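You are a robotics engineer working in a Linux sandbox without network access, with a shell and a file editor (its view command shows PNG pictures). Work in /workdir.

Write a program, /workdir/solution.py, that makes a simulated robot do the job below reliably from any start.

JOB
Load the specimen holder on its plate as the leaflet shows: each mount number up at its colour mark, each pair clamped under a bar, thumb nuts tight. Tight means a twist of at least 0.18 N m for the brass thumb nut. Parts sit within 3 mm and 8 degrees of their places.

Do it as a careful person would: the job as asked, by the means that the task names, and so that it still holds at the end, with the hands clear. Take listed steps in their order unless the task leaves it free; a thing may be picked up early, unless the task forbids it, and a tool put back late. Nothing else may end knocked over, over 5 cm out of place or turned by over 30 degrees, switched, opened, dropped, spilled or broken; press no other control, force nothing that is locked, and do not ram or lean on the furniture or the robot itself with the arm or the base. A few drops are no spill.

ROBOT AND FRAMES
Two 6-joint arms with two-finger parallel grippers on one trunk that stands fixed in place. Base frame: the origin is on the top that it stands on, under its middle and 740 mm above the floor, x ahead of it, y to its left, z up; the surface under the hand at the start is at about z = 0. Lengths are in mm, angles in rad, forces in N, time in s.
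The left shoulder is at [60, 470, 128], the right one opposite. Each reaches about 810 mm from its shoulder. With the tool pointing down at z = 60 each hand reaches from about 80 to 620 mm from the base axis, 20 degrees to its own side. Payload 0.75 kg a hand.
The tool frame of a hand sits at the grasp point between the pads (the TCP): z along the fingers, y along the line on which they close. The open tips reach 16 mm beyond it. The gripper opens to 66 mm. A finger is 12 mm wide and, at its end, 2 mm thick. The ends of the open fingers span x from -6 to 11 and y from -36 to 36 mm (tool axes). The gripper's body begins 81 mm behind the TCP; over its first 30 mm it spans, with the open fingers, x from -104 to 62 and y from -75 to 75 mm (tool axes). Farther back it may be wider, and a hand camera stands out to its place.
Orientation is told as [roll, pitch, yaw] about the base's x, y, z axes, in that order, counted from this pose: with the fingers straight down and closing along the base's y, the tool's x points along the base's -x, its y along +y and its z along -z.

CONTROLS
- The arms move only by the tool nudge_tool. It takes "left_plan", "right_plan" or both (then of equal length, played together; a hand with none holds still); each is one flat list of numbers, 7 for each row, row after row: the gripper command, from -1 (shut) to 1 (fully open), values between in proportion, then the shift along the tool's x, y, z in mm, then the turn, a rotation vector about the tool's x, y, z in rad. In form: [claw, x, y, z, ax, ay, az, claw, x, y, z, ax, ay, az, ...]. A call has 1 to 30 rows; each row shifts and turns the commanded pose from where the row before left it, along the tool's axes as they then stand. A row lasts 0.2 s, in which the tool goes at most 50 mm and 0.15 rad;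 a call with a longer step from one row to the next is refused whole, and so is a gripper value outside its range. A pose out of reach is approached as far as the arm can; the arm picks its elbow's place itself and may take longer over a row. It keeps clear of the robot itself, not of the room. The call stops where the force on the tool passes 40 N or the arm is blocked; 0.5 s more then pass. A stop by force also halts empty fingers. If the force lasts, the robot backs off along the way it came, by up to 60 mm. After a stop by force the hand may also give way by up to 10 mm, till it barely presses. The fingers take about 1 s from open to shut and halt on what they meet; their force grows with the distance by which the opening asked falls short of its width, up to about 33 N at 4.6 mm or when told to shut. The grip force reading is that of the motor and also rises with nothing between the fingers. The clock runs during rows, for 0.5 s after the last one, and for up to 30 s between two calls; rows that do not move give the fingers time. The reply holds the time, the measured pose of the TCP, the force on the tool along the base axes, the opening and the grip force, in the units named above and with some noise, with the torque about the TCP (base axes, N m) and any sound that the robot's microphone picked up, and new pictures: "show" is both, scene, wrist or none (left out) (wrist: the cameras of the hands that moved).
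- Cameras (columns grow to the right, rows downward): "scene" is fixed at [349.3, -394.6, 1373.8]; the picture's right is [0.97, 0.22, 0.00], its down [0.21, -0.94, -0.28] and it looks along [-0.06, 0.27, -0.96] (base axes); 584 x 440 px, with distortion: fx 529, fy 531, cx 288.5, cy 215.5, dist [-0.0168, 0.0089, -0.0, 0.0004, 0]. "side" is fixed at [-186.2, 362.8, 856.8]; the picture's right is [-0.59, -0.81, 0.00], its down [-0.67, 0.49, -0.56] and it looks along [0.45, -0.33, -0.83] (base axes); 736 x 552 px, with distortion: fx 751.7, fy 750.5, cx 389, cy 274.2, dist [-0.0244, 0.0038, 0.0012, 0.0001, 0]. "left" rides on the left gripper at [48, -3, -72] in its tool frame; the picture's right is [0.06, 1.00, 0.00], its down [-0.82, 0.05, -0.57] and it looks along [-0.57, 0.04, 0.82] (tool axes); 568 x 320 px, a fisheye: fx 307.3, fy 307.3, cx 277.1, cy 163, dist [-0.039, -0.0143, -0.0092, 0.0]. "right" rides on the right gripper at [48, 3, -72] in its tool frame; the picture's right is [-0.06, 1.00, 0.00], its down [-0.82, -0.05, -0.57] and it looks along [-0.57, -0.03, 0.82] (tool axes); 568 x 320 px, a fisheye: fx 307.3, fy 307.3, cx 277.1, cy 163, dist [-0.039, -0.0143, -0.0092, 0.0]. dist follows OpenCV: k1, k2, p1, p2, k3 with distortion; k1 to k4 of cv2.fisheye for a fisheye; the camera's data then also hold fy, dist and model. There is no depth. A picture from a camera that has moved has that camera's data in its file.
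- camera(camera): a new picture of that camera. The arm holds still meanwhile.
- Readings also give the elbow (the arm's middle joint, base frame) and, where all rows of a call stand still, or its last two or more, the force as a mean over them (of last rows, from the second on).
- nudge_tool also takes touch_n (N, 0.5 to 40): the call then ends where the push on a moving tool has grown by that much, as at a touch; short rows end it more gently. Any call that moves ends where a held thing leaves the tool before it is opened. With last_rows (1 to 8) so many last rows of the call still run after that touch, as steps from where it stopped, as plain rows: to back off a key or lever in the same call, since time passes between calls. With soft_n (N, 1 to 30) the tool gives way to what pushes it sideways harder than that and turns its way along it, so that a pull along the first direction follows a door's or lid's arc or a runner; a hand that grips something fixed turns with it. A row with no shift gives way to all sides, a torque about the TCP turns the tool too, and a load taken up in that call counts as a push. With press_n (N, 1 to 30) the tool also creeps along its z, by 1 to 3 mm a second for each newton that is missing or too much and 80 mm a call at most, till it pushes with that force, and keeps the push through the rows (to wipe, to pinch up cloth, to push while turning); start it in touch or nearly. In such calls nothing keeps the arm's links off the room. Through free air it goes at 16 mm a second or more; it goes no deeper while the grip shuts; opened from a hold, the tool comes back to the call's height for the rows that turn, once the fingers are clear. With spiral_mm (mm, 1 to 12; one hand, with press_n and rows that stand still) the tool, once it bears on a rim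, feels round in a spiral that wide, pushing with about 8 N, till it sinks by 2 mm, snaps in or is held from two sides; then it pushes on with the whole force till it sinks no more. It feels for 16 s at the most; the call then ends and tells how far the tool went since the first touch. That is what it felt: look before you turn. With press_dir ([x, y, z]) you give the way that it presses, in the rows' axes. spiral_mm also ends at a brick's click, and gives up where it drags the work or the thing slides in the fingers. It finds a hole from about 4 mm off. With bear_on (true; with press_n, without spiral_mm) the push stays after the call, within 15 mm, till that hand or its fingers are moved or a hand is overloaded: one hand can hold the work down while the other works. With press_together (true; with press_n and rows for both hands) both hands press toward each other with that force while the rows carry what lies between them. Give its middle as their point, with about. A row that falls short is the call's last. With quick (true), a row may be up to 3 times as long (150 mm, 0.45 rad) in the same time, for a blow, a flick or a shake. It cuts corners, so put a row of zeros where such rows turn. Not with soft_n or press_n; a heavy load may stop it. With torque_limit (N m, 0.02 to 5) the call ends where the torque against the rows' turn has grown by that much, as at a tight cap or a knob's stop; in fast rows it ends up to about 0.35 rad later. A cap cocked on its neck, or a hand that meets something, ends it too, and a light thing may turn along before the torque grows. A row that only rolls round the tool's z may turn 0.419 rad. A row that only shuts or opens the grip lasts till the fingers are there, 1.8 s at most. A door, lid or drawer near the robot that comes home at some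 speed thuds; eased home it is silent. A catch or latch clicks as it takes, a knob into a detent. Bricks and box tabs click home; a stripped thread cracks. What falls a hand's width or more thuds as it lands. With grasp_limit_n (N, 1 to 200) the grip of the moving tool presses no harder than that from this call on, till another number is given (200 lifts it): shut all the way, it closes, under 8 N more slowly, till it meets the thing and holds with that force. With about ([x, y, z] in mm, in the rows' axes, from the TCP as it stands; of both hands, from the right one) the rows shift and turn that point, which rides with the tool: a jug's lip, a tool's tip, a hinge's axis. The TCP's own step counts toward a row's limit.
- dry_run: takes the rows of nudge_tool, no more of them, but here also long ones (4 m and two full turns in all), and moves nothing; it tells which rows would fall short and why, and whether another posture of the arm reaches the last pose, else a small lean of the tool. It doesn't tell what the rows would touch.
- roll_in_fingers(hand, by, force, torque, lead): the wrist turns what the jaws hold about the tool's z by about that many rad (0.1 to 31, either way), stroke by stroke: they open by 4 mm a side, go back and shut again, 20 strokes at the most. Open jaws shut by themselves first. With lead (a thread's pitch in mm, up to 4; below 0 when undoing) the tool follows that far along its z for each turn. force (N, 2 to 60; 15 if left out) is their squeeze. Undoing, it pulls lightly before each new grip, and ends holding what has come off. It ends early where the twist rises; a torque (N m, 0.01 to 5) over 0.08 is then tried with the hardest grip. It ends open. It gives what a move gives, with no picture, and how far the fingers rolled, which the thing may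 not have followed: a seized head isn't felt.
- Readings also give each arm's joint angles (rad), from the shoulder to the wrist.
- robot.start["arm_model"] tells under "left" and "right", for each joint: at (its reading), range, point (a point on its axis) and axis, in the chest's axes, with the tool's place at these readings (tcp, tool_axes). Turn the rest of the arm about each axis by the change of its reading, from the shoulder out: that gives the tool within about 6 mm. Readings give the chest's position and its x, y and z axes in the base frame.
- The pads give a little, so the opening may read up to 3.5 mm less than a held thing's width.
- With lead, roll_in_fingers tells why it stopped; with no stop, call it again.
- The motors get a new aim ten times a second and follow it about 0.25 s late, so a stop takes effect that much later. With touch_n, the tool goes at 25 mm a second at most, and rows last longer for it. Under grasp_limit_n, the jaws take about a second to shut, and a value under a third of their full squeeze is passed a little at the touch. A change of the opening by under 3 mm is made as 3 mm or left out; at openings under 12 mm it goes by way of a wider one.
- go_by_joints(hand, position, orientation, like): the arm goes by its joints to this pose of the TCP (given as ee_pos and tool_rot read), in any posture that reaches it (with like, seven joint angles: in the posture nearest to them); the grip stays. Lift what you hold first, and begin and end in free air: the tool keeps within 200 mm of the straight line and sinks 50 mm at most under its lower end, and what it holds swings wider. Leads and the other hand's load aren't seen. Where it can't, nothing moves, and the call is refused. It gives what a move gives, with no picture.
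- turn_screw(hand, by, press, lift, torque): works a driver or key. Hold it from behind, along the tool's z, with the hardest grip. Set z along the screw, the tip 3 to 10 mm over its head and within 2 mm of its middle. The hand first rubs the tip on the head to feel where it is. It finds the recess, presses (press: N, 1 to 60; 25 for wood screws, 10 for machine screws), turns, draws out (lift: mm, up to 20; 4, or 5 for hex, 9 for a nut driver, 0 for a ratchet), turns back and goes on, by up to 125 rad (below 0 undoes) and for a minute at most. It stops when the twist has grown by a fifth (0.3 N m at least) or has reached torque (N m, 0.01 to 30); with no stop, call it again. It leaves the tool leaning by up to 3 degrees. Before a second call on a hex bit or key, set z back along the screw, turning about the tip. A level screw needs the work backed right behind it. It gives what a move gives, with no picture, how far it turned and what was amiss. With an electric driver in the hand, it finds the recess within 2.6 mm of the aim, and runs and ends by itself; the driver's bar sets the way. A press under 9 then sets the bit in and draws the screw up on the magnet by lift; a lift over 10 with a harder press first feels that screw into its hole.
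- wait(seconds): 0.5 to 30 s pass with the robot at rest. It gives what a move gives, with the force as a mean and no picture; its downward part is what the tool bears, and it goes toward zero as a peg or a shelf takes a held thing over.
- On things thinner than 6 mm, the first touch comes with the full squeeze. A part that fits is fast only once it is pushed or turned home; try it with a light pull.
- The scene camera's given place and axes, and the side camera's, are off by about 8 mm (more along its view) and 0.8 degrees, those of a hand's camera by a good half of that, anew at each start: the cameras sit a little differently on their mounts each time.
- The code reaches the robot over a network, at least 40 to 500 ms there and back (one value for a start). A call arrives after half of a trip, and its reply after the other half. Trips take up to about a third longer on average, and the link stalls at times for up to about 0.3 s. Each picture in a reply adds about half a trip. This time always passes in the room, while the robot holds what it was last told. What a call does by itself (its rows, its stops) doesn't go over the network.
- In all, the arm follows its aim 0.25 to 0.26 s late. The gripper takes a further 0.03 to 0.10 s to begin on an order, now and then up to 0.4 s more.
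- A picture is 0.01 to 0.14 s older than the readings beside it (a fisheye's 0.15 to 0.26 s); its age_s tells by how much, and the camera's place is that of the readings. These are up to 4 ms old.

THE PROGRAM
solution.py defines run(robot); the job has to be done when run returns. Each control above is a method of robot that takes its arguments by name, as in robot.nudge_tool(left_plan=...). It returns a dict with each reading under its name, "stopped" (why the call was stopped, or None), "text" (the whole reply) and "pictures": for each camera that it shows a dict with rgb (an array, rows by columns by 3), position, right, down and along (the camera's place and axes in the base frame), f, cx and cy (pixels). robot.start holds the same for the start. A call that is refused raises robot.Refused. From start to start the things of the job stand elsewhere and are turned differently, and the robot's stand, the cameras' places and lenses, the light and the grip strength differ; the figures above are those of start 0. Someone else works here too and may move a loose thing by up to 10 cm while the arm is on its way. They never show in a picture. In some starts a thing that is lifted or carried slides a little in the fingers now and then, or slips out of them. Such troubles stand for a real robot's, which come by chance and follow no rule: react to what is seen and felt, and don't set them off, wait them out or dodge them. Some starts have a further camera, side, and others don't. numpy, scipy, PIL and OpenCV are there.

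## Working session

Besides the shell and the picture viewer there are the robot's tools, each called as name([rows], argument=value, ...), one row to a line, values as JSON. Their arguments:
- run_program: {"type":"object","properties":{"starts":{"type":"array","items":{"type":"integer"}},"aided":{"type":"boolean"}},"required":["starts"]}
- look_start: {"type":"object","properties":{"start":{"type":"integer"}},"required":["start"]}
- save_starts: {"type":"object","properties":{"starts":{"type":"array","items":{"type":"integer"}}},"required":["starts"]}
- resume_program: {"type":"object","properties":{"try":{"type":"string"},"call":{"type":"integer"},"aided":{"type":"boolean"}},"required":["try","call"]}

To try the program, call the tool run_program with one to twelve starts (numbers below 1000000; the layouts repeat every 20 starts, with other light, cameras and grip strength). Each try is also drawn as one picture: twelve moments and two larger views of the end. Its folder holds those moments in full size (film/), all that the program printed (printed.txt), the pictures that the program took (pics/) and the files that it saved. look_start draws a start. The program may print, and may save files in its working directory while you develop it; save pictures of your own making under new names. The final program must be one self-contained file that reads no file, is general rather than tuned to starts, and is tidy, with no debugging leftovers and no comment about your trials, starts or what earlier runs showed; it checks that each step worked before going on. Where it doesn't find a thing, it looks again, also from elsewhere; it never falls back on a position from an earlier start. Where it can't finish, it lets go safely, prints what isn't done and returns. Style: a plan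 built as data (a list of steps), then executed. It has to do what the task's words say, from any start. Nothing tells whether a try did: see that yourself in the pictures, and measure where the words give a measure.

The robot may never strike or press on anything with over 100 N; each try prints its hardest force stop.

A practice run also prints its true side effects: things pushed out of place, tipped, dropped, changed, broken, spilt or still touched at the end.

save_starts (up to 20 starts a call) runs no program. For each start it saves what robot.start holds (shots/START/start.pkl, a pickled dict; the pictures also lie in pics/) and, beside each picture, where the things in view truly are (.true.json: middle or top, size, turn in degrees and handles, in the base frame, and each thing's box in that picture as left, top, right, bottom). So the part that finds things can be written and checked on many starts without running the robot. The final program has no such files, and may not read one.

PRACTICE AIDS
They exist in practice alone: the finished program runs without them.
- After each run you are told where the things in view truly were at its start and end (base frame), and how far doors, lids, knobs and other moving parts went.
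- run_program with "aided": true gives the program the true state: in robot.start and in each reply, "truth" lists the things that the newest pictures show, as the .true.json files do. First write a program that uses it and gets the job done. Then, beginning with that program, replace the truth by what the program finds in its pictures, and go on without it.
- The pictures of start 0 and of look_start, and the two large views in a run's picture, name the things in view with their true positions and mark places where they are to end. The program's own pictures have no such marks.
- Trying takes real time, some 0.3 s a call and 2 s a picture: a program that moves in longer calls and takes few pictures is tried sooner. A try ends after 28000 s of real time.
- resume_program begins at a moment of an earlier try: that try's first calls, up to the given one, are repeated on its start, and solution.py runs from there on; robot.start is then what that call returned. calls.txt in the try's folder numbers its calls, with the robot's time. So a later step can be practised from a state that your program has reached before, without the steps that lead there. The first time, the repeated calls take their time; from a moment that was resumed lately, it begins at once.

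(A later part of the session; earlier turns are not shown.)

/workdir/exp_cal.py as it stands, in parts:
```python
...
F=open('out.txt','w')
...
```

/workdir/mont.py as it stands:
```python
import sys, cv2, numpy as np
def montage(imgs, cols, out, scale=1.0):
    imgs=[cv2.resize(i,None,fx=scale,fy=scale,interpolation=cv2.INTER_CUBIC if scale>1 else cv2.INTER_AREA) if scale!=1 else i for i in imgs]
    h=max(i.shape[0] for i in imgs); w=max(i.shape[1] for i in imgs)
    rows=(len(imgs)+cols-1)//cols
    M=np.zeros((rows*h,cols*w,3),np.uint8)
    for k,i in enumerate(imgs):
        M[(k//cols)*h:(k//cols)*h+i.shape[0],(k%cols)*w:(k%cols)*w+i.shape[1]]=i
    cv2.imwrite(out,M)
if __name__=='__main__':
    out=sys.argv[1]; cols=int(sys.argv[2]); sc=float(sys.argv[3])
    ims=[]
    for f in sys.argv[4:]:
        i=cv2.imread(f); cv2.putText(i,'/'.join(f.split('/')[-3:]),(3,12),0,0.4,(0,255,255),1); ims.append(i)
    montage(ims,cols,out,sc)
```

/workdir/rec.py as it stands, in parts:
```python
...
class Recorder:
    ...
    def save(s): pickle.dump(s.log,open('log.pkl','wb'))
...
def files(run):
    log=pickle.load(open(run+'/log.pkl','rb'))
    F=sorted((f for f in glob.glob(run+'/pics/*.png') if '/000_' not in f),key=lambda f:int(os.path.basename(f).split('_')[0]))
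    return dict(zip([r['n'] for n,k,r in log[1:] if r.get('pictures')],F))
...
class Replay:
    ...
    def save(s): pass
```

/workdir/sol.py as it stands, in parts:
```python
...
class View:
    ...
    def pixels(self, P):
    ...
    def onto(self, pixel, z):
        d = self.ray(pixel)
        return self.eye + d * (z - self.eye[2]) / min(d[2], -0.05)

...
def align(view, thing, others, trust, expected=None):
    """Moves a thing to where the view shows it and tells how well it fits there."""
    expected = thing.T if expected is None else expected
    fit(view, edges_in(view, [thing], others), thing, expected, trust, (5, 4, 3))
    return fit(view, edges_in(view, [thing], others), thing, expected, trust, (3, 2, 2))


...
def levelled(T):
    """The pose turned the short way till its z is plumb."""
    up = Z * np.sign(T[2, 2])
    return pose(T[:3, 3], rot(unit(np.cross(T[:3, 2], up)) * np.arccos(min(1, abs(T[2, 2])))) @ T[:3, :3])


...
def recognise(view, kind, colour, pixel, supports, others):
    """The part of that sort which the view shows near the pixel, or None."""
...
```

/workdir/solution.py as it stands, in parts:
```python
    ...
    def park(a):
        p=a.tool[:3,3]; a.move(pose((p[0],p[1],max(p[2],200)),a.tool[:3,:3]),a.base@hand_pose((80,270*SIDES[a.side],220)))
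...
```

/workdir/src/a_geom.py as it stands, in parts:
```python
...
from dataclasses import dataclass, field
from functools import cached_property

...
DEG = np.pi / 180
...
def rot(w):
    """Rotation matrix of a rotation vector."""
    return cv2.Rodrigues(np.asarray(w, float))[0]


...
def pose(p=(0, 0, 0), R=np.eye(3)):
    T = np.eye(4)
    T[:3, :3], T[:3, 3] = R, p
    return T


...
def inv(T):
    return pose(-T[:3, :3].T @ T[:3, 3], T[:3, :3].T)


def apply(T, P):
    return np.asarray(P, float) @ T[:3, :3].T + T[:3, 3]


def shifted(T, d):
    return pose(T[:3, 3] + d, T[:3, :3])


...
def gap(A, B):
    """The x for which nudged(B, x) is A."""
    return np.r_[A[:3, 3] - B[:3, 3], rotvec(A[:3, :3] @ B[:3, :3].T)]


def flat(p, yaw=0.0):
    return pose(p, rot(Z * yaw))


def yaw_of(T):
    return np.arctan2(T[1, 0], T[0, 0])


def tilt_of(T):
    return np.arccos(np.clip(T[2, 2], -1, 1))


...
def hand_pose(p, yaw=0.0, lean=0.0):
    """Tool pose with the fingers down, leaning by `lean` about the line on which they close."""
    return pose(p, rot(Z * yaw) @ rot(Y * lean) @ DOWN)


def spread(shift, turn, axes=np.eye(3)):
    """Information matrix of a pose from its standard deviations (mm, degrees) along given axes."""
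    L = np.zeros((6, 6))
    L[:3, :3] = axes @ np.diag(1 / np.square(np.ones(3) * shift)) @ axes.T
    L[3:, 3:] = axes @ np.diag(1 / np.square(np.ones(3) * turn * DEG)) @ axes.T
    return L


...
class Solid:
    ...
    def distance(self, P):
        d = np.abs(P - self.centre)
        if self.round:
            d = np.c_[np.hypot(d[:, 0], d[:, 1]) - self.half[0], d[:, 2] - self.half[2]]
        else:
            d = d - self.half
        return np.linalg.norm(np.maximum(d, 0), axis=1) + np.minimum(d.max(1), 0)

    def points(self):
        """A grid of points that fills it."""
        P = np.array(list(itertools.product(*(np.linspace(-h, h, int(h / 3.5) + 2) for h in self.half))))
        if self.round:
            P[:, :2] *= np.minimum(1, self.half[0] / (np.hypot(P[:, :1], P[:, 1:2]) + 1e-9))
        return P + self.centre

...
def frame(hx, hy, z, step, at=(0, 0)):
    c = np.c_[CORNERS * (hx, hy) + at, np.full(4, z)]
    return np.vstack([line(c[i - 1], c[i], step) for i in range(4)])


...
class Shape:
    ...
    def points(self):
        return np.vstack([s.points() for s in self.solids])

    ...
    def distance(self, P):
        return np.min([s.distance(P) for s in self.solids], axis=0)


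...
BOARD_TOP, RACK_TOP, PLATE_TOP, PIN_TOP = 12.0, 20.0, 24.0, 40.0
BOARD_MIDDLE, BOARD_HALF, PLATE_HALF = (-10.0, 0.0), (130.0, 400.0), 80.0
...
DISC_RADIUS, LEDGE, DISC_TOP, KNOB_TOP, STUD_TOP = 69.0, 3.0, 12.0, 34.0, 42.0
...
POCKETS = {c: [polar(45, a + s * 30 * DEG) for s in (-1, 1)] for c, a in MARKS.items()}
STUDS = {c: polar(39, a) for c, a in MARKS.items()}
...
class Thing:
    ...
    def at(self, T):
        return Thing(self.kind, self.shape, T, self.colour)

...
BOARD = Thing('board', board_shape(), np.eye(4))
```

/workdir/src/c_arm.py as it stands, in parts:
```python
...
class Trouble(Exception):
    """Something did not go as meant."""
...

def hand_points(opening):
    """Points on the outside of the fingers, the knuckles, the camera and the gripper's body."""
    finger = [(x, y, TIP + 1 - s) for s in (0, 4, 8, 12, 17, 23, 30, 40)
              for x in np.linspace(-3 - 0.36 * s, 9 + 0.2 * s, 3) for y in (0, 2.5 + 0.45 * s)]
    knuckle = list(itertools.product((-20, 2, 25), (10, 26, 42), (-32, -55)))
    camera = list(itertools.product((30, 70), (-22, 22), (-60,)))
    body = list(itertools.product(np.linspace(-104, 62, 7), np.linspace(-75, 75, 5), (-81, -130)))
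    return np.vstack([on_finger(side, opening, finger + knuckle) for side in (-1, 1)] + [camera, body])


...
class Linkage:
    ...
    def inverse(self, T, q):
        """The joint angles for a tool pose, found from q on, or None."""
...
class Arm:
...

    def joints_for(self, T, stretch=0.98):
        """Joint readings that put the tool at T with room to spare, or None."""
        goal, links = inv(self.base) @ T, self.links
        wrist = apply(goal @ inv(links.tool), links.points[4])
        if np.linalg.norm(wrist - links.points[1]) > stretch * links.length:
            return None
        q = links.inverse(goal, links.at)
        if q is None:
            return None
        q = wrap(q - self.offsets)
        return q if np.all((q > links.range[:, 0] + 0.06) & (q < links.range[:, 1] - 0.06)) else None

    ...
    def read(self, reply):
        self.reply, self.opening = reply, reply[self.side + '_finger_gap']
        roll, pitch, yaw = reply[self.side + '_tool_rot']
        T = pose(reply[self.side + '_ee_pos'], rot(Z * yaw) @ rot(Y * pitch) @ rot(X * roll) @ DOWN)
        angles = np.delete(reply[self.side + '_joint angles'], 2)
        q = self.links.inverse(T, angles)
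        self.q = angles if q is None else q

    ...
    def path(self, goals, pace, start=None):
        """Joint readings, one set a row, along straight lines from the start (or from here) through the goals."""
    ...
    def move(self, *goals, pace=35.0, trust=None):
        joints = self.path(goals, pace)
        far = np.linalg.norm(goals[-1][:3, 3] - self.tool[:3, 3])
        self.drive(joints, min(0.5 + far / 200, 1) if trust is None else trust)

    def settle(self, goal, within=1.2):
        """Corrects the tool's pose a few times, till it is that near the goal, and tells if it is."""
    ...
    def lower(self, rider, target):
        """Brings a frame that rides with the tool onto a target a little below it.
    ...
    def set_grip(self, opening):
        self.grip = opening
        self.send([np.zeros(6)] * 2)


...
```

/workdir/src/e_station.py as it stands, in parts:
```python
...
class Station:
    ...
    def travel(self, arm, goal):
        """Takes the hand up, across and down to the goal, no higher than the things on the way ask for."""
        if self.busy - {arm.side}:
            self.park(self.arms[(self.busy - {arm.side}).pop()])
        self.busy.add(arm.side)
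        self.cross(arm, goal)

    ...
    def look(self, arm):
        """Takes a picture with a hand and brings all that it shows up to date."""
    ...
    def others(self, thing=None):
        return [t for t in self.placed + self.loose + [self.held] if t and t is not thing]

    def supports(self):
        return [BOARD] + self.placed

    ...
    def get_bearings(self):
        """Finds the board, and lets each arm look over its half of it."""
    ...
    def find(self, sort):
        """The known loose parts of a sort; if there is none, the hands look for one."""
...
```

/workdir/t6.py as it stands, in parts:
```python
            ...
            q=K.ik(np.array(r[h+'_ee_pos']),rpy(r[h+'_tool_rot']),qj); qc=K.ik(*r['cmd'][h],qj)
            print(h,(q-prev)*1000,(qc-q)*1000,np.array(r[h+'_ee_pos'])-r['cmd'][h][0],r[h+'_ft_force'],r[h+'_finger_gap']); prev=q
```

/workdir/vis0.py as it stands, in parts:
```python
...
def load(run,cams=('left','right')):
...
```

```bash
cd /workdir && cat > src/f_job.py <<'E'


# ---------------------------------------------------------------- handling

@dataclass(frozen=True)
class Handling:
    width: float  # between the pads
    grip: float  # how far over its origin it is gripped
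    foot: float  # how far under its origin it ends
    entry: float  # how far it slides into its seat
    grips: int  # degrees between the ways to grip it
    turns: int  # degrees between the ways it fits its seat


HANDLING = {'disc': Handling(24, 24.5, 0, 16, 15, 360), 'mount': Handling(30, 6.5, 11, 9, 15, 15),
            'bar': Handling(16, 1.5, 5, 17, 180, 180), 'nut': Handling(26, 2, 7.5, 7, 15, 15)}
PAD = np.array([1.5, 0, 11.5])  # the spot between the pads that comes to the gripped spot
HOVER = 32


@dataclass(frozen=True)
class Step:
    """A part and its seat, on the board (the disc) or on the disc (all others)."""
    name: str
    sort: tuple
    seat: np.ndarray


PLAN = [Step('disc onto the pins', ('disc', 'steel'), pose(Z * PLATE_TOP))]
PLAN += [Step(f'{c} mount {i + 1} into its pocket', ('mount', c), pose(p + Z * (LEDGE + 11)))
         for c in MARKS for i, p in enumerate(POCKETS[c])]
PLAN += [Step(f'bar over the {c} pair', ('bar', 'black'), flat(p + Z * (LEDGE + 27), MARKS[c] + np.pi / 2))
         for c, p in STUDS.items()]
PLAN += [Step(f'nut tight on the {c} pair', ('nut', 'brass'), pose(p + Z * (LEDGE + 39.5))) for c, p in STUDS.items()]


class Job(Station):

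    # -- choosing how to move a part

    def strain(self, arm, T, opening, without=None):
        """How awkward it is for the hand to take or leave a part at this pose; infinite if it cannot."""
        if T[2, 2] > -0.6 or not all(arm.reaches(there) for there in (T, shifted(T, Z * 45))):
            return np.inf
        P = apply(T, hand_points(opening))
        room = self.room(P, without)
        q = arm.joints_for(T) if room.min() > 0.8 else None
        if q is None:
            return np.inf
        overhang = np.sum((np.abs(P[:, 1]) > BOARD_HALF[1] + 10) & (P[:, 2] < 65))
        return np.sum(np.maximum(0, 7 - room) ** 2) + 2 * q[5] ** 2 + 30 * (1 + T[2, 2]) + 0.1 * overhang

    def grasps(self, arm, part):
        """The ways for an arm to take a part, the best first: strain, tool pose in the part's frame, lean to its axis."""
        how, ways = HANDLING[part.kind], []
        for lean in [0] if tilt_of(part.T) < 9 * DEG else range(-130, 131, 10):
            for turn in range(0, 360, how.grips):
                grasp = hand_pose(Z * how.grip, turn * DEG, lean * DEG) @ pose(-PAD)
                T = part.T @ grasp
                if abs(T[2, 1]) < 0.35:
                    strain = self.strain(arm, T, how.width + 12, part) + 100 * T[2, 1] ** 2 + 3 * abs(lean)
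                    ways += [(strain, grasp, lean)] * bool(strain < np.inf)
        return sorted(ways, key=lambda way: way[0])

    def placing(self, arm, part, hold, seat, period, tips=(0,)):
        """The least strain of leaving a part at a seat, and the part's pose for it in the seat's frame.

        It may be turned by any multiple of the period, and tipped about the closing line by one of the given angles.
        """
        best, foot = (np.inf, None), HANDLING[part.kind].foot
        for tip in tips:
            tipped = part.at(pose(R=rot(hold[1, :3] * tip * DEG)))
            tipped.T[2, 3] = -foot - tipped.points[:, 2].min()
            for turn in range(0, 360, period):
                offset = flat((0, 0, 0), turn * DEG) @ tipped.T
                strain = self.strain(arm, seat @ offset @ inv(hold), HANDLING[part.kind].width + 8, part) + 3 * abs(tip)
                best = min(best, (strain, offset), key=lambda b: b[0])
        return best

    def free_spots(self, part):
        """Places on the board to leave a part for the while, the nearest first."""
        spots = [flat((x, y, BOARD_TOP + HANDLING[part.kind].foot), np.pi / 2)
                 for x in (-111, -65, -20, 25, 70) for y in range(-360, 101, 20) if x < -100 or y < -120]
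        things = [t for t in self.loose if t is not part]
        spots = [T for T in spots if all(t.distance(part.at(T).points).min() > 22 for t in things)]
        return sorted(spots, key=lambda T: np.linalg.norm(T[:3, 3] - part.p))

    def choose(self, parts, seat):
        """The part, arm and grasp to go on with, and a spot on the way if the part cannot go straight to its seat."""
        how = HANDLING[parts[0].kind]
        ways = [(strain + 100 * max(0, 0.7 - part.score), part, arm, grasp, lean) for part in parts for arm in self.arms.values()
                for strain, grasp, lean in self.grasps(arm, part)[:how.turns // 15]]
        direct = [(strain + self.placing(arm, part, inv(grasp), seat, how.turns)[0] + 5 * (arm.side not in self.busy), part, arm, grasp)
                  for strain, part, arm, grasp, lean in ways if abs(lean) <= 10]
        if any(way[0] < np.inf for way in direct):
            return *min(direct, key=lambda way: way[0])[1:], None
        plain = inv(hand_pose(Z * how.grip) @ pose(-PAD))
        finishers = [arm for arm in self.arms.values() if self.placing(arm, parts[0], plain, seat, min(how.turns, how.grips))[0] < np.inf]
        for _, part, arm, grasp, lean in sorted(ways, key=lambda way: way[0]):
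            for spot in self.free_spots(part):
                if (any(other.reaches(shifted(hand_pose(spot[:3, 3]), Z * 90)) for other in finishers)
                        and self.placing(arm, part, inv(grasp), spot, how.grips, self.tips(lean))[0] < np.inf):
                    return part, arm, grasp, spot
        raise Trouble('no hand can move it')

    @staticmethod
    def tips(lean):
        return range(-20, 21, 5) if abs(lean) > 20 else (0,)

    # -- taking and leaving

    def pick(self, arm, part, grasp):
        """Takes a part, unless a close look shows it other than it seemed."""
        how, seemed = HANDLING[part.kind], part.T
        arm.grip = how.width + 12
        self.travel(arm, part.T @ grasp @ pose(-Z * HOVER))
        view = self.look(arm)
        if part in self.loose and part.score < 0.8:
            better = recognise(view, part.kind, part.colour, view.pixels(part.p), self.supports(), self.others(part))
            if better and better.score > part.score + 0.04:
                self.loose[self.loose.index(part)] = better
        change, T = gap(part.T, seemed), part.T @ grasp
        log(' pick', part.kind, part.colour, part.p, round(part.score, 2), 'change', change[:3], change[3:] / DEG, truth(part))  #dev
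        if (part not in self.loose or np.linalg.norm(change[:3]) > 8 or np.linalg.norm(change[3:]) > 10 * DEG
                or self.strain(arm, T, arm.grip, part) == np.inf):
            return False
        arm.move(T @ pose(-Z * 18), T @ pose(-Z * 4), pace=10)
        arm.settle(T, 1.3)
        log('   at', gap(T, arm.tool)[:3])  #dev
        arm.set_grip(0)
        log('   gripped', arm.opening, arm.reply[arm.side + '_grasp_force'])  #dev
        self.loose.remove(part)
        if not -5 < arm.opening - how.width < 2:
            raise Trouble('the fingers did not close on it')
        self.held, self.hold = part, inv(arm.tool) @ part.T
        self.hold[1, 3] -= apply(self.hold, Z * how.grip)[1]
        return True

    def carry(self, arm, T):
        """Takes the held part to a pose and looks from there."""
        self.travel(arm, T @ inv(self.hold))
        self.check_grip(arm)
        return self.look(arm)

    def check_grip(self, arm):
        if arm.opening < HANDLING[self.held.kind].width - 6:
            raise Trouble('it slipped out of the fingers')

    def let_go(self, arm):
        """Opens the fingers as far as there is room, and draws the hand back."""
        part, width = self.held, HANDLING[self.held.kind].width
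        part.T, self.held = arm.tool @ self.hold, None
        roomy = self.room(apply(arm.tool, hand_points(width + 12))).min() > 1.5
        arm.set_grip(width + (12 if roomy else 7))
        arm.move(arm.tool @ pose(-Z * HOVER), pace=8)
        return part

    def set_down(self, arm, spot):
        """Leaves the held part upright at a free spot."""
        part, how = self.held, HANDLING[self.held.kind]
        for attempt in range(2):
            lean = np.arccos(-self.hold[2, 2]) / DEG
            offset = self.placing(arm, part, self.hold, spot, how.grips, self.tips(lean))[1]
            if offset is None:
                raise Trouble('there is no room to put it down')
            if attempt == 0:
                self.carry(arm, shifted(spot @ offset, Z * 26))
        if any(t.distance(part.at(spot).points).min() < 8 for t in self.loose):
            raise Trouble('something is in the way')
        T = spot @ offset @ inv(self.hold)
        arm.move(shifted(T, Z * 5), pace=10)
        arm.move(shifted(T, -Z * 1), pace=3, trust=0)
        log(' set down', gap(T, arm.tool)[:3])  #dev
        self.loose.append(self.let_go(arm))
        part.T = pose(spot[:3, 3], levelled(part.T)[:3, :3])
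        self.look(arm)

    def fetch(self, step):
        """Gets a part for this step into a hand that can put it in its seat."""
        for leg in range(8):
            part, arm, grasp, spot = self.choose(self.find(step.sort), self.host().T @ step.seat)
            log('choose', arm.side, part.p, round(tilt_of(part.T) / DEG), None if spot is None else spot[:3, 3])  #dev
            if self.pick(arm, part, grasp):
                if spot is None:
                    return arm
                self.set_down(arm, spot)
        raise Trouble('it cannot be got hold of')

    # -- putting parts in

    def host(self):
        """What the next part goes onto."""
        return self.placed[0] if self.placed else BOARD

    def sight_host(self, view):
        """The pose of what the next part goes onto, as this view shows it."""
        seen = self.host().at(self.host().T)
        match = align(view, seen, self.others(self.host()), spread(1.5, np.array([0.4, 0.4, 1])))
        log('   host', match.hits, round(match.share, 2), gap(seen.T, self.host().T)[:3], gap(seen.T, self.host().T)[3:] / DEG)  #dev
        return seen.T if match.share > 0.5 and match.hits > 40 else self.host().T

    def line_up(self, arm, step):
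        """Brings the held part close over its seat, and tells where that is."""
        part, how = self.held, HANDLING[self.held.kind]
        seat = self.host().T @ step.seat
        offset = self.placing(arm, part, self.hold, seat, how.turns)[1]
        if offset is None:
            raise Trouble('the hand has no room at its seat')
        above = max(how.entry + 12, PLATE_TOP + STUD_TOP + 10 + how.foot - seat[2, 3] if self.placed else 0)
        view = self.carry(arm, shifted(seat @ offset, Z * above))
        for attempt in range(3):
            goal = self.sight_host(view) @ step.seat @ offset
            T = shifted(goal, Z * (how.entry + 6)) @ inv(self.hold)
            if attempt and np.linalg.norm(gap(T, arm.tool)[:3]) < 2.5:
                break
            if not attempt:
                arm.settle(shifted(T, Z * (above - how.entry - 6)), 2.5)
                arm.move(T, pace=10)
            arm.settle(T, 1.5)
            view = self.look(arm)
        return goal

    def push_in(self, arm, goal, depth):
        """Slides the held part into its seat, and tells how far it stays above it."""
        how = HANDLING[self.held.kind]
        foot = pose(-Z * how.foot)
        above = lambda: (arm.tool @ self.hold)[2, 3] - goal[2, 3]
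        arm.lower(self.hold @ foot, shifted(goal, Z * (how.entry - 2.5)) @ foot)
        log('   lowered', gap(arm.tool @ self.hold @ foot, goal @ foot)[:3], arm.reply[arm.side + '_ft_force'])  #dev
        for height in depth:
            arm.move(shifted(goal, Z * height) @ inv(self.hold), pace=4, trust=0)
            log('   pushed', height, gap(arm.tool @ self.hold, goal)[:3], gap(arm.tool @ self.hold, goal)[3:] / DEG, arm.reply[arm.side + '_ft_force'])  #dev
            if above() > height + 4:
                break
        return above()

    def put_in(self, arm, step):
        how = HANDLING[self.held.kind]
        for attempt in range(3):
            goal = self.line_up(arm, step)
            if self.held.kind == 'nut':
                self.push_in(arm, goal, [2])
                self.screw(arm, goal)
                break
            if self.push_in(arm, goal, [how.entry - 8, -1.5] if how.entry > 12 else [-1.5]) < 2.5:
                break
            arm.move(shifted(arm.tool, Z * (how.entry + 6)), pace=8)
        else:
            raise Trouble('it does not go into its seat')
        part = self.let_go(arm)
        part.T = goal
        self.placed.append(part)
        view = self.look(arm)
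        seen = part.at(goal)
        match = align(view, seen, self.others(part), spread(np.array([2, 2, 2]), np.array([2, 2, 5])))
        log(' placed', step.name, match.hits, round(match.quality, 2), gap(seen.T, goal)[:3], gap(seen.T, goal)[3:] / DEG, truth(part))  #dev
        if part.kind == 'disc':
            part.T = flat((*seen.p[:2], PLATE_TOP), yaw_of(seen.T))

    def screw(self, arm, goal):
        for i in range(4):
            reply = self.robot.roll_in_fingers(hand=arm.side, by=25, force=20, torque=0.3, lead=1.0)
            arm.read(reply)
            arm.aim = arm.q.copy()
            log('   roll', gap(arm.tool @ self.hold, goal)[:3], reply['text'])  #dev
            if reply['stopped']:
                break

    def recover(self):
        """Frees the hands after trouble."""
        for side in self.busy:
            arm = self.arms[side]
            if self.held:
                arm.set_grip(HANDLING[self.held.kind].width + 10)
                self.held = None
            arm.move(shifted(arm.tool, Z * 40), pace=10)

    def run(self):
        self.get_bearings()
        for step in PLAN:
            log('STEP', step.name)  #dev
            for attempt in range(3):
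                try:
                    self.put_in(self.fetch(step), step)
                    break
                except Trouble as trouble:
                    print(f'{step.name}: {trouble}')
                    log('TROUBLE', trouble)  #dev
                    self.recover()
            else:
                return
        for arm in self.arms.values():
            self.park(arm)


def run(robot):
    Job(robot).run()
E
python - <<'E'
s=open('/workdir/src/c_arm.py').read()
a=s.index('    def joints_for('); b=s.index('        if q is None:\n            return None\n        q = wrap')
s=s[:a]+'''    def reaches(self, T, stretch=0.98):
        links = self.links
        wrist = apply(inv(self.base) @ T @ inv(links.tool), links.points[4])
        return np.linalg.norm(wrist - links.points[1]) < stretch * links.length

    def joints_for(self, T, stretch=0.98):
        """Joint readings that put the tool at T with room to spare, or None."""
        links = self.links
        q = links.inverse(inv(self.base) @ T, links.at) if self.reaches(T, stretch) else None
'''+s[b:]
s=s.replace("def hand_points(opening):","@cache\ndef hand_points(opening):")
open('/workdir/src/c_arm.py','w').write(s)
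s=open('/workdir/src/a_geom.py').read()
s=s.replace("import cached_property","import cache, cached_property")
open('/workdir/src/a_geom.py','w').write(s)
E
cat > devhead.py <<'E'


# ================================================================ development harness
import sys, pickle, time, traceback
sys.path.insert(0, '/workdir')
from rec import Recorder
np.set_printoptions(precision=2, suppress=True, linewidth=250)
DEV = {}
def log(*a):
    if 'f' in DEV: print('[%d %.0f]' % (DEV['R'].n, DEV['R'].log[-1][2].get('clock') or 0), *a, file=DEV['f'], flush=True)
def truth(part):
    R = DEV.get('R'); T = R and R.truth
    if not T: return ''
    y0 = [t for t in R.start['truth'] if 'plate' in t['name']][0]['centre'][1]
    key = {'mount': part.colour + ' bolt', 'bar': 'clamp bar'}.get(part.kind, part.kind)
    c = [(np.array(t['centre']) - (320, y0, 0), t['yaw'], t['tilt']) for t in T if key in t['name']]
    return ('true', *min(c, key=lambda t: np.linalg.norm(t[0][:2] - part.p[:2]))) if c else 'no truth'
real_run = run
def run(robot):
    DEV['R'] = R = Recorder(robot); DEV['f'] = open('out.txt', 'w')
    try: real_run(R)
    except Exception:
        log(traceback.format_exc()); print(traceback.format_exc()[-400:])
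    finally: R.save(); log('END cpu', round(time.process_time()))
E
cat > build.sh <<'E'
#!/bin/bash
# sol.py: development build with logging; final.py: clean build
cd /workdir; cat src/[a-z]_*.py devhead.py > sol.py; cat src/[a-z]_*.py | grep -v '#dev$' > final.py
python -m py_compile sol.py final.py
case "$1" in dev) cp sol.py solution.py;; final) cp final.py solution.py;; esac
E
./build.sh dev; python -c "
import pickle;l=pickle.load(open('runs/007_start3/log.pkl','rb'));print(l[5][2].keys()); print(l[3][2]['text'])"
```

```text
dict_keys(['stopped', 'text', 'clock', 'left_ee_pos', 'left_tool_rot', 'left_ft_force', 'left_torque', 'left_finger_gap', 'left_grasp_force', 'left_joint angles', 'left_elbow', 'right_ee_pos', 'right_tool_rot', 'right_ft_force', 'right_torque', 'right_finger_gap', 'right_grasp_force', 'right_joint angles', 'right_elbow', "right joints allow a turn about the tool's z of", 'chest position', 'chest axes', 'truth', 'pictures', 'n'])
taken
```

run_program(starts=[0,1], aided=true)

```text
start 0: the program ran to its end; ended at 470 s after 287 calls; force stops 0; side effects: none; picture: runs/008_start0/film.png
truly, at the start (base frame, mm): six-place holder disc middle [320.0, 160.0, 41.0], turned -90.0 degrees; red bolt section mount middle [254.0, -186.0, 23.0], turned -54.0 degrees; red bolt section mount middle [424.0, -277.0, 23.0], turned 18.0 degrees; mount clamp bar middle [265.0, 300.0, 25.0], turned -90.0 degrees; green bolt section mount middle [357.0, -225.0, 23.0], turned -34.0 degrees; green bolt section mount middle [248.0, -335.0, 23.0], turned -45.0 degrees; mount clamp bar middle [320.0, 300.0, 25.0], turned -90.0 degrees; black bolt section mount middle [380.0, -165.0, 23.0], turned 109.0 degrees; black bolt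 section mount middle [270.0, -235.0, 23.0], turned -90.0 degrees; mount clamp bar middle [375.0, 300.0, 25.0], turned -90.0 degrees; brass thumb nut middle [231.0, -418.0, 20.0], turned -14.0 degrees; brass thumb nut middle [320.0, -365.0, 20.0], turned -90.0 degrees; brass thumb nut middle [419.0, -410.0, 20.0], turned -91.0 degrees; loading plate middle [320.0, -35.0, 26.0], turned -90.0 degrees; specimen holder work board middle [310.0, -35.0, 10.0], turned -90.0 degrees; specimen holder leaflet middle [545.0, -35.0, 133.0], turned -90.0 degrees
truly, at the end (base frame, mm): six-place holder disc middle [320.0, -35.0, 45.0], turned -90.0 degrees; red bolt section mount middle [282.0, -57.0, 38.0], turned -54.0 degrees; red bolt section mount middle [281.0, -12.0, 38.0], turned 50.0 degrees; mount clamp bar middle [265.0, 300.0, 25.0], turned -90.0 degrees; green bolt section mount middle [321.0, -80.0, 38.0], turned -79.0 degrees; green bolt section mount middle [359.0, -57.0, 38.0], turned -72.0 degrees; mount clamp bar middle [320.0, 300.0, 25.0], turned -90.0 degrees; black bolt section mount middle [320.0, 10.0, 38.0], turned 75.0 degrees; black bolt section mount middle [359.0, -12.0, 38.0], turned -31.0 degrees; mount clamp bar middle [375.0, 300.0, 25.0], turned -90.0 degrees; brass thumb nut middle [231.0, -418.0, 20.0], turned -14.0 degrees; brass thumb nut middle [320.0, -365.0, 20.0], turned -90.0 degrees; brass thumb nut middle [419.0, -410.0, 20.0], turned -91.0 degrees; specimen holder work board middle [310.0, -35.0, 10.0], turned -90.0 degrees; loading plate middle [320.0, -35.0, 26.0], turned -90.0 degrees; orange cloth middle [279.0, -532.0, 22.0], its own corners [[346.0, -505.0, 17.0], [326.0, -617.0, 22.0], [333.0, -561.0, 52.0], [242.0, -446.0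, 1.0]], 22% lying open
bar over the red pair: it cannot be got hold of
bar over the red pair: it cannot be got hold of
bar over the red pair: it cannot be got hold of

start 1: the program ran to its end; ended at 111 s after 43 calls; force stops 0; side effects: none; picture: runs/008_start1/film.png
truly, at the start (base frame, mm): six-place holder disc middle [320.0, 260.0, 41.0], turned -90.0 degrees; red bolt section mount middle [301.0, -57.0, 23.0], turned -46.0 degrees; red bolt section mount middle [363.0, -214.0, 23.0], turned 38.0 degrees; mount clamp bar middle [265.0, 400.0, 25.0], turned -90.0 degrees; green bolt section mount middle [360.0, -135.0, 23.0], turned -90.0 degrees; green bolt section mount middle [251.0, -192.0, 23.0], turned 7.0 degrees; mount clamp bar middle [320.0, 400.0, 25.0], turned -90.0 degrees; black bolt section mount middle [366.0, -86.0, 23.0], turned -108.0 degrees; black bolt section mount middle [270.0, -135.0, 23.0], turned -90.0 degrees; mount clamp bar middle [375.0, 400.0, 25.0], turned -90.0 degrees; brass thumb nut middle [260.0, -265.0, 20.0], turned -90.0 degrees; brass thumb nut middle [337.0, -284.0, 20.0], turned -55.0 degrees; brass thumb nut middle [426.0, -271.0, 20.0], turned 126.0 degrees; orange cloth middle [279.0, -432.0, 22.0], its own corners [[346.0, -405.0, 17.0], [326.0, -517.0, 22.0], [333.0, -461.0, 52.0], [242.0, -346.0, 1.0]], 22% lying open
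truly, at the end (base frame, mm): six-place holder disc middle [320.0, 260.0, 41.0], turned -90.0 degrees; red bolt section mount middle [301.0, -57.0, 23.0], turned -46.0 degrees; red bolt section mount middle [363.0, -214.0, 23.0], turned 38.0 degrees; mount clamp bar middle [265.0, 400.0, 25.0], turned -90.0 degrees; green bolt section mount middle [360.0, -135.0, 23.0], turned -90.0 degrees; green bolt section mount middle [251.0, -192.0, 23.0], turned 7.0 degrees; mount clamp bar middle [320.0, 400.0, 25.0], turned -90.0 degrees; black bolt section mount middle [366.0, -86.0, 23.0], turned -108.0 degrees; black bolt section mount middle [270.0, -135.0, 23.0], turned -90.0 degrees; mount clamp bar middle [375.0, 400.0, 25.0], turned -90.0 degrees; brass thumb nut middle [260.0, -265.0, 20.0], turned -90.0 degrees; brass thumb nut middle [337.0, -284.0, 20.0], turned -55.0 degrees; brass thumb nut middle [426.0, -271.0, 20.0], turned 126.0 degrees; loading plate middle [320.0, 65.0, 26.0], turned -90.0 degrees; specimen holder work board middle [310.0, 65.0, 10.0], turned -90.0 degrees; specimen holder leaflet middle [545.0, 65.0, 133.0], turned -90.0 degrees
ge', change[:3], change[3:] / DEG, truth(part))  #dev
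                                                                                                               ~~~~~^^^^^^
  File "solution.py", line 1459, in truth
    y0 = [t for t in R.start['truth'] if 'plate' in t['name']][0]['centre'][1]
         ~~~~~~~~~~~~~~~~~~~~~~~~~~~~~~~~~~~~~~~~~~~~~~~~~~~~~^^^
IndexError: list index out of range
```

```bash
cd /workdir && cut -c1-190 runs/008_start0/out.txt | head -120
```

```text
[4 0]   look left 269 0.89 [-11.83   4.97   3.05] [-0.41  2.75 -0.25]
[7 0]   look left 252 0.93 [2.63 1.57 1.1 ] [-0.01  0.43  0.1 ]
[10 0]   look left 120 0.89 [-0.58  1.51  0.92] [-0.58  0.23 -0.26]
[10 0]    found disc steel [ -0.37 195.45  20.64] 0 0.81
[12 0]   look left 86 1.0 [-0.42  0.93 -0.71] [-0.    0.29  0.07]
[12 0]    found bar black [-55.38 335.53  25.01] 0 0.69
[12 0]    found bar black [ 55.1  335.71  25.01] 0 0.7
[12 0]    found bar black [  0.02 335.5   25.02] 0 0.89
[14 0]   look left 63 1.0 [-0.11  0.26 -0.26] [0.05 0.12 0.02]
[16 0]   look left 51 1.0 [ 0.02  0.01 -0.42] [ 0.01  0.05 -0.02]
[18 0]   look left 89 1.0 [ 0.02 -0.5  -0.24] [ 0.09 -0.02  0.09]
[20 0]   look left 221 0.94 [-0.02 -0.48 -0.1 ] [0.09 0.04 0.1 ]
[20 0]    found nut brass [-130.76    0.57   25.06] 94 0.59
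[24 0]   look right 248 0.82 [-7.11 -0.52  4.36] [ 0.4   3.04 -0.51]
[27 0]   look right 268 0.95 [-1.92 -0.98  0.32] [-0.32 -0.42  0.1 ]
[30 0]   look right 109 0.87 [-1.87 -0.95  0.12] [0.08 0.07 0.38]
[30 0]    found mount red [ -66.58 -151.73   23.01] 0 0.92
[30 0]    found mount green [  37.03 -191.     22.99] 0 0.92
[30 0]    found mount green [ -72.93 -301.65   22.98] 0 0.9
[30 0]    found mount black [ -50.47 -201.08   22.98] 0 0.91
[30 0]    found mount black [  60.46 -130.82   22.98] 0 0.92
[32 0]   look right 72 0.82 [-2.31  0.61 -4.98] [-0.63 -0.46  0.51]
[34 0]   look right 57 0.88 [2.16 0.44 0.93] [ 0.12 -0.53  0.16]
[34 0]    found mount red [ -58.98 -443.63   18.56] 51 0.51
[34 0]    found mount red [ 103.16 -242.05   22.99] 0 0.94
[34 0]    found mount red [  11.67 -497.89   11.01] 0 0.58
[34 0]    found nut brass [ -90.73 -383.45   19.51] 0 0.79
[34 0]    found nut brass [  -1.15 -330.12   19.53] 0 0.82
[36 0]   look right 52 1.0 [ 0.42 -0.49 -0.2 ] [ 0.03 -0.19  0.03]
[36 0]    found nut brass [  98.9  -374.59   19.52] 0 0.86
[36 0]    found nut brass [  13.98 -498.03   14.92] 124 0.5
[38 0]   look right 83 0.94 [ 0.6   0.09 -0.01] [ 0.17 -0.01 -0.04]
[40 0]   look right 228 0.99 [ 0.27  1.14 -0.64] [-0.04 -0.27 -0.1 ]
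[40 0] STEP disc onto the pins
[40 0] choose left [ -0.26 194.88  20.59] 0 [-111.  100.   12.]
[43 0]   look left 68 0.87 [ 1.18 -1.31 -0.35] [ 0.27  0.39 -0.32]
[43 0]  pick disc steel [ -0.26 194.88  20.59] 0.85 change [0. 0. 0.] [0. 0. 0.] ('true', array([  0., 195.,  41.]), -90.0, 0)
[45 114]    at [0.06 0.46 0.6 ]
[46 116]    gripped 23.2 32.8
[48 0]    held [np.float64(0.9), np.float64(0.9)] [ 0.38  0.29 -0.34] [-0.06 -0.03  0.02] at [ 1.63  0.34 34.54]
[48 0]   look left 34 0.89 [ 0.14  0.1  -0.27] [0.02 0.05 0.09]
[50 123]  set down [-1.06  1.48 -8.76]
[53 0]   look left 67 0.92 [-0.24  0.13 -0.38] [0.   0.02 0.15]
[53 0] choose right [-111.  100.   12.] 0 None
[56 0]   look right 14 0.56 [-0.22  0.   -0.46] [-0.06  0.05  0.06]
[56 0]  pick disc steel [-111.  100.   12.] 0.85 change [0. 0. 0.] [0. 0. 0.] ('true', array([-111.,   96.,   39.]), -117.0, 11)
[58 139]    at [ 0.17 -0.56 -0.62]
[59 141]    gripped 24.5 33.1
[61 0]    held [np.float64(0.23), np.float64(0.35)] [3.06 1.91 0.88] [-0.92  0.6  -1.83] at [ 5.55  1.89 37.18]
[61 0]   look right 41 0.91 [ 0.22 -0.    0.96] [-0.12  0.21 -0.13]
[61 0]    host 41 0.91 [ 0.07  0.   -0.4 ] [ 0.09 -0.19  0.08]
[66 0]    held [np.float64(0.25), np.float64(0.35)] [3.04 1.99 0.98] [-0.94  0.73 -1.82] at [ 5.53  1.98 37.28]
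[66 0]   look right 40 0.83 [ 0.56 -2.57  0.68] [-0.27  0.23 -0.21]
[66 0]    host 44 0.94 [ 0.12  0.97 -0.33] [ 0.06 -0.06  0.02]
[66 0]    trim [1.58 2.9 ] 0.11203325889938742
[67 150]    trim [0.14 0.95] 0.19432172692919564
[68 151]    trim [-0.8  -0.28] 0.16344551681772534
[69 152]    trim [0.13 0.09] -0.012980845374259017
[70 154]    lowered [ 0.91  1.24 17.93] [-0.5, 1.0, -2.1]
[71 156]    pushed 8 [ 0.81  1.15 11.6 ] [ 0.49 -0.18  0.03] [0.6, 1.6, -2.0]
[72 158]    pushed -1.5 [1.08 3.41 6.84] [ 1.05 -0.69 -0.1 ] [0.0, 1.8, 9.6]
[75 0]    held [np.float64(0.43), np.float64(0.39)] [ 1.49 -0.18 -1.64] [-0.03  0.74 -0.62] at [ 3.98 -0.2  34.65]
[75 0]   look right 44 0.86 [ 0.37 -0.53  0.64] [-0.15  0.14 -0.14]
[75 0]    host 44 0.88 [-0.06  0.73 -0.36] [ 0.1  -0.11  0.11]
[80 0]    held [np.float64(0.4), np.float64(0.32)] [ 1.61 -0.1  -1.57] [-0.19  1.06 -0.53] at [ 4.1  -0.12 34.73]
[80 0]   look right 43 0.84 [ 0.32 -0.85  0.47] [-0.    0.16 -0.  ]
[80 0]    host 42 0.84 [ 0.1   0.73 -0.31] [-0.03 -0.11 -0.02]
[80 0]    trim [-0.03  0.61] 0.09161442203179407
[81 167]    trim [ 0.41 -0.05] 0.252720746576912
[82 168]    trim [-0.15 -0.02] 0.22447923349880097
[83 169]    lowered [-0.05 -0.66 12.71] [-1.9, -2.5, -2.9]
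[84 171]    pushed 8 [1.28 1.05 9.03] [ 0.12  0.01 -0.1 ] [2.5, 4.6, -2.1]
[85 172]    pushed -1.5 [1.77 2.24 7.17] [ 0.44 -0.44 -0.78] [-0.5, -0.4, 10.9]
[88 0]    held [np.float64(0.38), np.float64(0.34)] [ 1.49 -0.07 -1.56] [-0.27  0.5   0.15] at [ 3.99 -0.08 34.74]
[88 0]   look right 46 0.87 [ 0.22 -0.3   0.02] [-0.09  0.1  -0.07]
[88 0]    host 46 0.87 [0.03 0.41 0.06] [ 0.07 -0.07  0.06]
[92 0]    held [np.float64(0.39), np.float64(0.33)] [ 1.51 -0.05 -1.54] [-0.25  0.6   0.22] at [ 4.   -0.07 34.76]
[92 0]   look right 44 0.9 [ 0.28 -0.08  0.23] [-0.11  0.14 -0.04]
[92 0]    host 44 0.9 [ 0.02  0.33 -0.08] [ 0.06 -0.12  0.01]
[92 0]    trim [0.58 2.07] 0.20359543048983683
[93 180]    trim [-0.71  0.37] 0.2778491015268688
[94 182]    trim [-0.92 -0.09] 0.2772286573268197
[95 183]    trim [-0.12 -0.01] 0.19766170636240576
[96 184]    lowered [-0.46 -0.64 11.83] [-0.4, -0.5, -2.3]
[97 186]    pushed 8 [-0.65 -0.52  5.11] [-0.19  0.13  0.12] [3.7, 5.7, -1.7]
[98 187]    pushed -1.5 [0.58 1.81 0.47] [ 0.17 -0.15  0.48] [0.9, 1.9, 1.3]
[101 0]   look right 94 0.9 [ 0.94 -0.2  -0.49] [0.11 0.16 0.06]
[101 0]  placed disc onto the pins 308 0.87 [-0.11 -0.41  1.26] [-0.1   0.3  -0.34] ('true', array([ 0.,  0., 45.]), -90.0, 0)
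[101 0] STEP red mount 1 into its pocket
[101 0] choose right [ 103.16 -242.05   22.99] 0 None
[103 0]   look right 36 1.0 [-0.09 -0.09 -0.18] [-0.01  0.01 -0.04]
[103 0]  pick mount red [ 104.41 -242.2    22.99] 0.81 change [ 1.26 -0.15 -0.  ] [-0.    0.   -2.92] ('true', array([ 104., -242.,   23.]), 19.0, 0)
[105 198]    at [-0.67  0.44  0.34]
[106 201]    gripped 28.2 33.4
[108 0]    held [np.float64(0.83), np.float64(0.86)] [-0.6   0.04 -0.01] [ 0.35  0.95 -0.03] at [ 0.69  0.02 16.59]
[108 0]   look right 106 0.96 [ 1.85 -0.06  0.28] [ 0.09  0.45 -0.1 ]
[108 0]    host 249 0.94 [0.16 0.12 0.62] [0.05 0.19 0.08]
[113 0]    held [np.float64(0.76), np.float64(0.75)] [ 0.42 -0.01 -0.51] [-0.05 -2.45  0.01] at [ 1.11  0.01 16.08]
[113 0]   look right 76 0.94 [ 0.02 -0.24 -0.3 ] [ 0.08 -0.08  0.11]
[113 0]    host 236 0.93 [0.32 0.06 0.74] [0.07 0.29 0.1 ]
[113 0]    trim [0.87 1.36] -0.013245669500814208
[114 212]    trim [1.   1.01] -0.010092101207479812
[115 214]    trim [-0.35 -0.01] 0.03855068563512589
[116 215]    lowered [-0.19  0.72  5.78] [0.1, -2.2, 0.3]
[117 217]    pushed -1.5 [-0.49  0.15  0.14] [ 0.38  0.19 -0.11] [-3.0, -4.5, 3.4]
[120 0]   look right 101 0.96 [ 0.12 -0.72 -0.35] [ 0.22 -0.02  0.06]
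[120 0]  placed red mount 1 into its pocket 48 0.82 [-0.42 -0.38  0.06] [-0.36  0.59  0.57] ('true', array([-39.,  22.,  38.]), 50.0, 0)
[120 0] STEP red mount 2 into its pocket
[120 0] choose right [ -68.88 -151.96   23.03] 0 None
[122 0]   look right 69 1.0 [-0.83  0.03 -0.14] [ 0.   -0.21  0.09]
[122 0]    forget mount red [ -68.88 -151.96   23.03] 0.29
[122 0]    found mount red [ -65.62 -150.95   23.01] 0 0.77
[122 0]  pick mount red [ -68.88 -151.96   23.03] 0.93 change [0. 0. 0.] [0. 0. 0.] ('true', array([ -66., -151.,   23.]), -54.0, 0)
[122 0] choose right [ -65.62 -150.95   23.01] 0 None
[124 0]   look right 62 1.0 [-0.85  0.1  -0.2 ] [ 0.02 -0.16  0.12]
[124 0]  pick mount red [ -65.46 -150.91   23.01] 0.75 change [0.16 0.05 0.01] [0.   0.   0.06] ('true', array([ -66., -151.,   23.]), -54.0, 0)
[127 229]    at [ 0.14  1.1  -0.3 ]
[128 231]    gripped 28.5 32.9
[130 0]    held [np.float64(0.81), np.float64(0.81)] [ 0.05  0.09 -0.34] [ 0.32 -1.53  0.01] at [ 0.56  0.09 18.3 ]
[130 0]   look right 107 0.87 [ 3.81 -0.46  1.34] [0.13 1.07 0.29]
```

```bash
cd /workdir && grep -n -A22 "STEP bar" runs/008_start0/out.txt | cut -c1-190 | head -30; tail -1 runs/008_start0/out.txt
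```

```text
225:[235 0] STEP bar over the red pair
226-[235 0] choose left [-55.35 335.37  25.1 ] 0 None
227-[238 0]   look left 26 1.0 [-0.24  0.32  0.02] [-0.01  0.06  0.03]
228-[238 0]    forget bar black [-55.35 335.37  25.1 ] 0.62
229-[238 0]  pick bar black [-55.35 335.37  25.1 ] 0.93 change [0. 0. 0.] [0. 0. 0.] ('true', array([-55., 335.,  25.]), -90.0, 0)
230-[238 0] choose left [ -0.23 335.33  25.06] 0 None
231-[240 0]   look left 25 1.0 [ 0.08 -0.   -0.21] [ 0.01 -0.02  0.09]
232-[240 0]    forget bar black [ -0.23 335.33  25.06] 0.62
233-[240 0]  pick bar black [ -0.23 335.33  25.06] 0.93 change [0. 0. 0.] [0. 0. 0.] ('true', array([  0., 335.,  25.]), -90.0, 0)
234-[240 0] choose left [ 55.86 335.    24.98] 0 None
235-[242 0]   look left 18 1.0 [0.03 0.   0.02] [-0.03 -0.01  0.05]
236-[242 0]    forget bar black [ 55.86 335.    24.98] 0.56
237-[242 0]    found bar black [-55.43 334.58  25.  ] 0 0.84
238-[242 0]  pick bar black [ 55.86 335.    24.98] 0.9 change [0. 0. 0.] [0. 0. 0.] ('true', array([ 55., 335.,  25.]), -90.0, 0)
239-[242 0] choose left [-55.43 334.58  25.  ] 0 None
240-[244 0]   look left 29 1.0 [-0.19  0.19  0.06] [-0.01  0.03  0.1 ]
241-[244 0]    forget bar black [-55.43 334.58  25.  ] 0.56
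242-[244 0]    found bar black [ 55.56 335.03  24.99] 0 0.9
243-[244 0]  pick bar black [-55.43 334.58  25.  ] 0.84 change [0. 0. 0.] [0. 0. 0.] ('true', array([-55., 335.,  25.]), -90.0, 0)
244-[244 0] choose left [ 55.56 335.03  24.99] 0 None
245-[246 0]   look left 16 1.0 [0.03 0.   0.02] [-0.03 -0.01  0.06]
246-[246 0]    forget bar black [ 55.56 335.03  24.99] 0.52
247-[246 0]    found bar black [ -0.58 334.64  25.06] 0 0.65
[287 470] END cpu 47
```

```bash
cd /workdir && sed -n 120,224p runs/008_start0/out.txt | grep -E "lowered|pushed|placed|look|choose" | cut -c1-150; cat > pics.py <<'E'
import sys, cv2
from rec import files
from mont import montage
run='runs/'+sys.argv[1]; F=files(run); ims=[]
for n in map(int,sys.argv[3:]):
    i=cv2.imread(F[n]); cv2.putText(i,str(n),(3,14),0,.5,(0,255,255),1); ims.append(i)
montage(ims,int(sys.argv[2]),'v/m.png')
E
python pics.py 008_start0 3 48 61 108 113 120 122 238 242 130
```

```text
[130 0]   look right 107 0.87 [ 3.81 -0.46  1.34] [0.13 1.07 0.29]
[137 0]   look right 74 0.94 [2.37 0.5  1.89] [-0.14  0.99 -0.08]
[142 248]    lowered [-0.42  0.02  5.57] [-2.1, -3.9, -0.3]
[143 249]    pushed -1.5 [ 0.59  0.72 -0.54] [ 0.06 -0.03 -0.22] [2.1, 4.9, -1.0]
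[146 0]   look right 101 0.9 [3.2  0.2  1.46] [-0.01  1.01  0.12]
[146 0]  placed red mount 2 into its pocket 41 0.74 [ 0.46  0.07 -0.57] [-0.22  1.44 -0.46] ('true', array([-39., -22.,  38.]), -54.0, 0)
[146 0] choose right [  37.54 -190.52   22.93] 0 None
[148 0]   look right 54 0.82 [ 0.51  3.68 -1.36] [-0.42  0.11  0.36]
[156 0]   look right 59 0.86 [-2.51  0.31 -0.5 ] [ 0.03 -0.11 -0.07]
[159 0]   look right 49 0.91 [ 1.47  0.19 -0.77] [ 0.08  0.17 -0.17]
[165 279]    lowered [-0.25 -0.37  8.19] [-0.4, 0.9, 2.4]
[166 280]    pushed -1.5 [ 0.03 -0.11  0.76] [ 0.14  0.26 -0.15] [-1.1, 0.0, 12.0]
[169 0]   look right 71 0.93 [ 2.35 -0.15 -1.  ] [ 0.14  0.38 -0.23]
[169 0]  placed green mount 1 into its pocket 44 0.74 [ 0.69  0.27 -0.03] [ 0.1   2.21 -0.04] ('true', array([  1., -45.,  38.]), -79.0, 0)
[169 0] choose right [ -71.99 -300.02   22.98] 0 None
[171 0]   look right 50 1.0 [-0.48  0.46  0.45] [ 0.   -0.04 -0.19]
[177 0]   look right 59 0.91 [ 0.18  0.06 -0.42] [ 0.06 -0.11 -0.01]
[181 0]   look right 49 0.91 [-0.42 -0.02 -0.35] [ 0.1  -0.27  0.03]
[187 310]    lowered [-1.03  0.37  2.41] [1.0, 0.8, 1.5]
[188 312]    pushed -1.5 [-0.37  0.71  0.22] [ 0.12 -0.09  0.01] [-5.7, -7.7, 9.4]
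[191 0]   look right 66 0.9 [-0.66 -0.13 -0.49] [ 0.03 -0.29 -0.02]
[191 0]  placed green mount 2 into its pocket 44 0.72 [ 0.38  1.23 -0.5 ] [0.16 1.73 0.21] ('true', array([ 39., -22.,  38.]), -72.0, 0)
[191 0] choose right [ -49.85 -200.67   22.95] 0 None
[193 0]   look right 59 0.97 [-0.23  0.38  0.09] [-0.02 -0.18  0.03]
[198 0]   look right 65 0.93 [-0.76 -0.41 -0.3 ] [ 0.15 -0.04 -0.12]
[202 0]   look right 51 0.94 [-0.46 -0.12  0.19] [ 0.09 -0.11  0.15]
[208 341]    lowered [0.2  0.47 6.81] [-3.6, -4.3, 0.4]
[209 343]    pushed -1.5 [-0.04  0.76  0.03] [-0.12  0.2  -0.1 ] [2.5, 6.6, 1.2]
[212 0]   look right 65 0.89 [-0.83 -0.7   0.1 ] [ 0.16 -0.15  0.14]
[212 0]  placed black mount 1 into its pocket 41 0.71 [-0.09 -0.16  1.08] [-0.7   1.05  0.22] ('true', array([39., 23., 38.]), -31.0, 0)
[212 0] choose right [  60.28 -130.14   22.9 ] 0 None
[214 0]   look right 93 1.0 [-0.45  0.28 -0.16] [ 0.01 -0.22 -0.02]
[214 0] choose right [  59.98 -130.27   23.09] 0 None
[216 0]   look right 62 1.0 [-0.77 -0.33  0.24] [ 0.09 -0.12  0.01]
[221 0]   look right 62 0.98 [-0.71 -0.14  0.21] [ 0.07 -0.4   0.05]
[225 0]   look right 48 0.98 [ 1.23 -0.27 -0.24] [-0.02  0.16 -0.16]
[231 375]    lowered [-0.32 -0.85  7.88] [-1.3, -2.8, -0.6]
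[232 376]    pushed -1.5 [ 0.19 -0.37 -0.21] [ 0.24 -0.21  0.2 ] [3.5, 5.1, 1.0]
[235 0]   look right 65 0.9 [ 2.01 -0.52 -0.2 ] [0.11 0.65 0.07]
[235 0]  placed black mount 2 into its pocket 34 0.65 [ 0.16 -0.65  0.38] [1.7  1.89 0.16] ('true', array([ 0., 45., 38.]), 75.0, 0)
```

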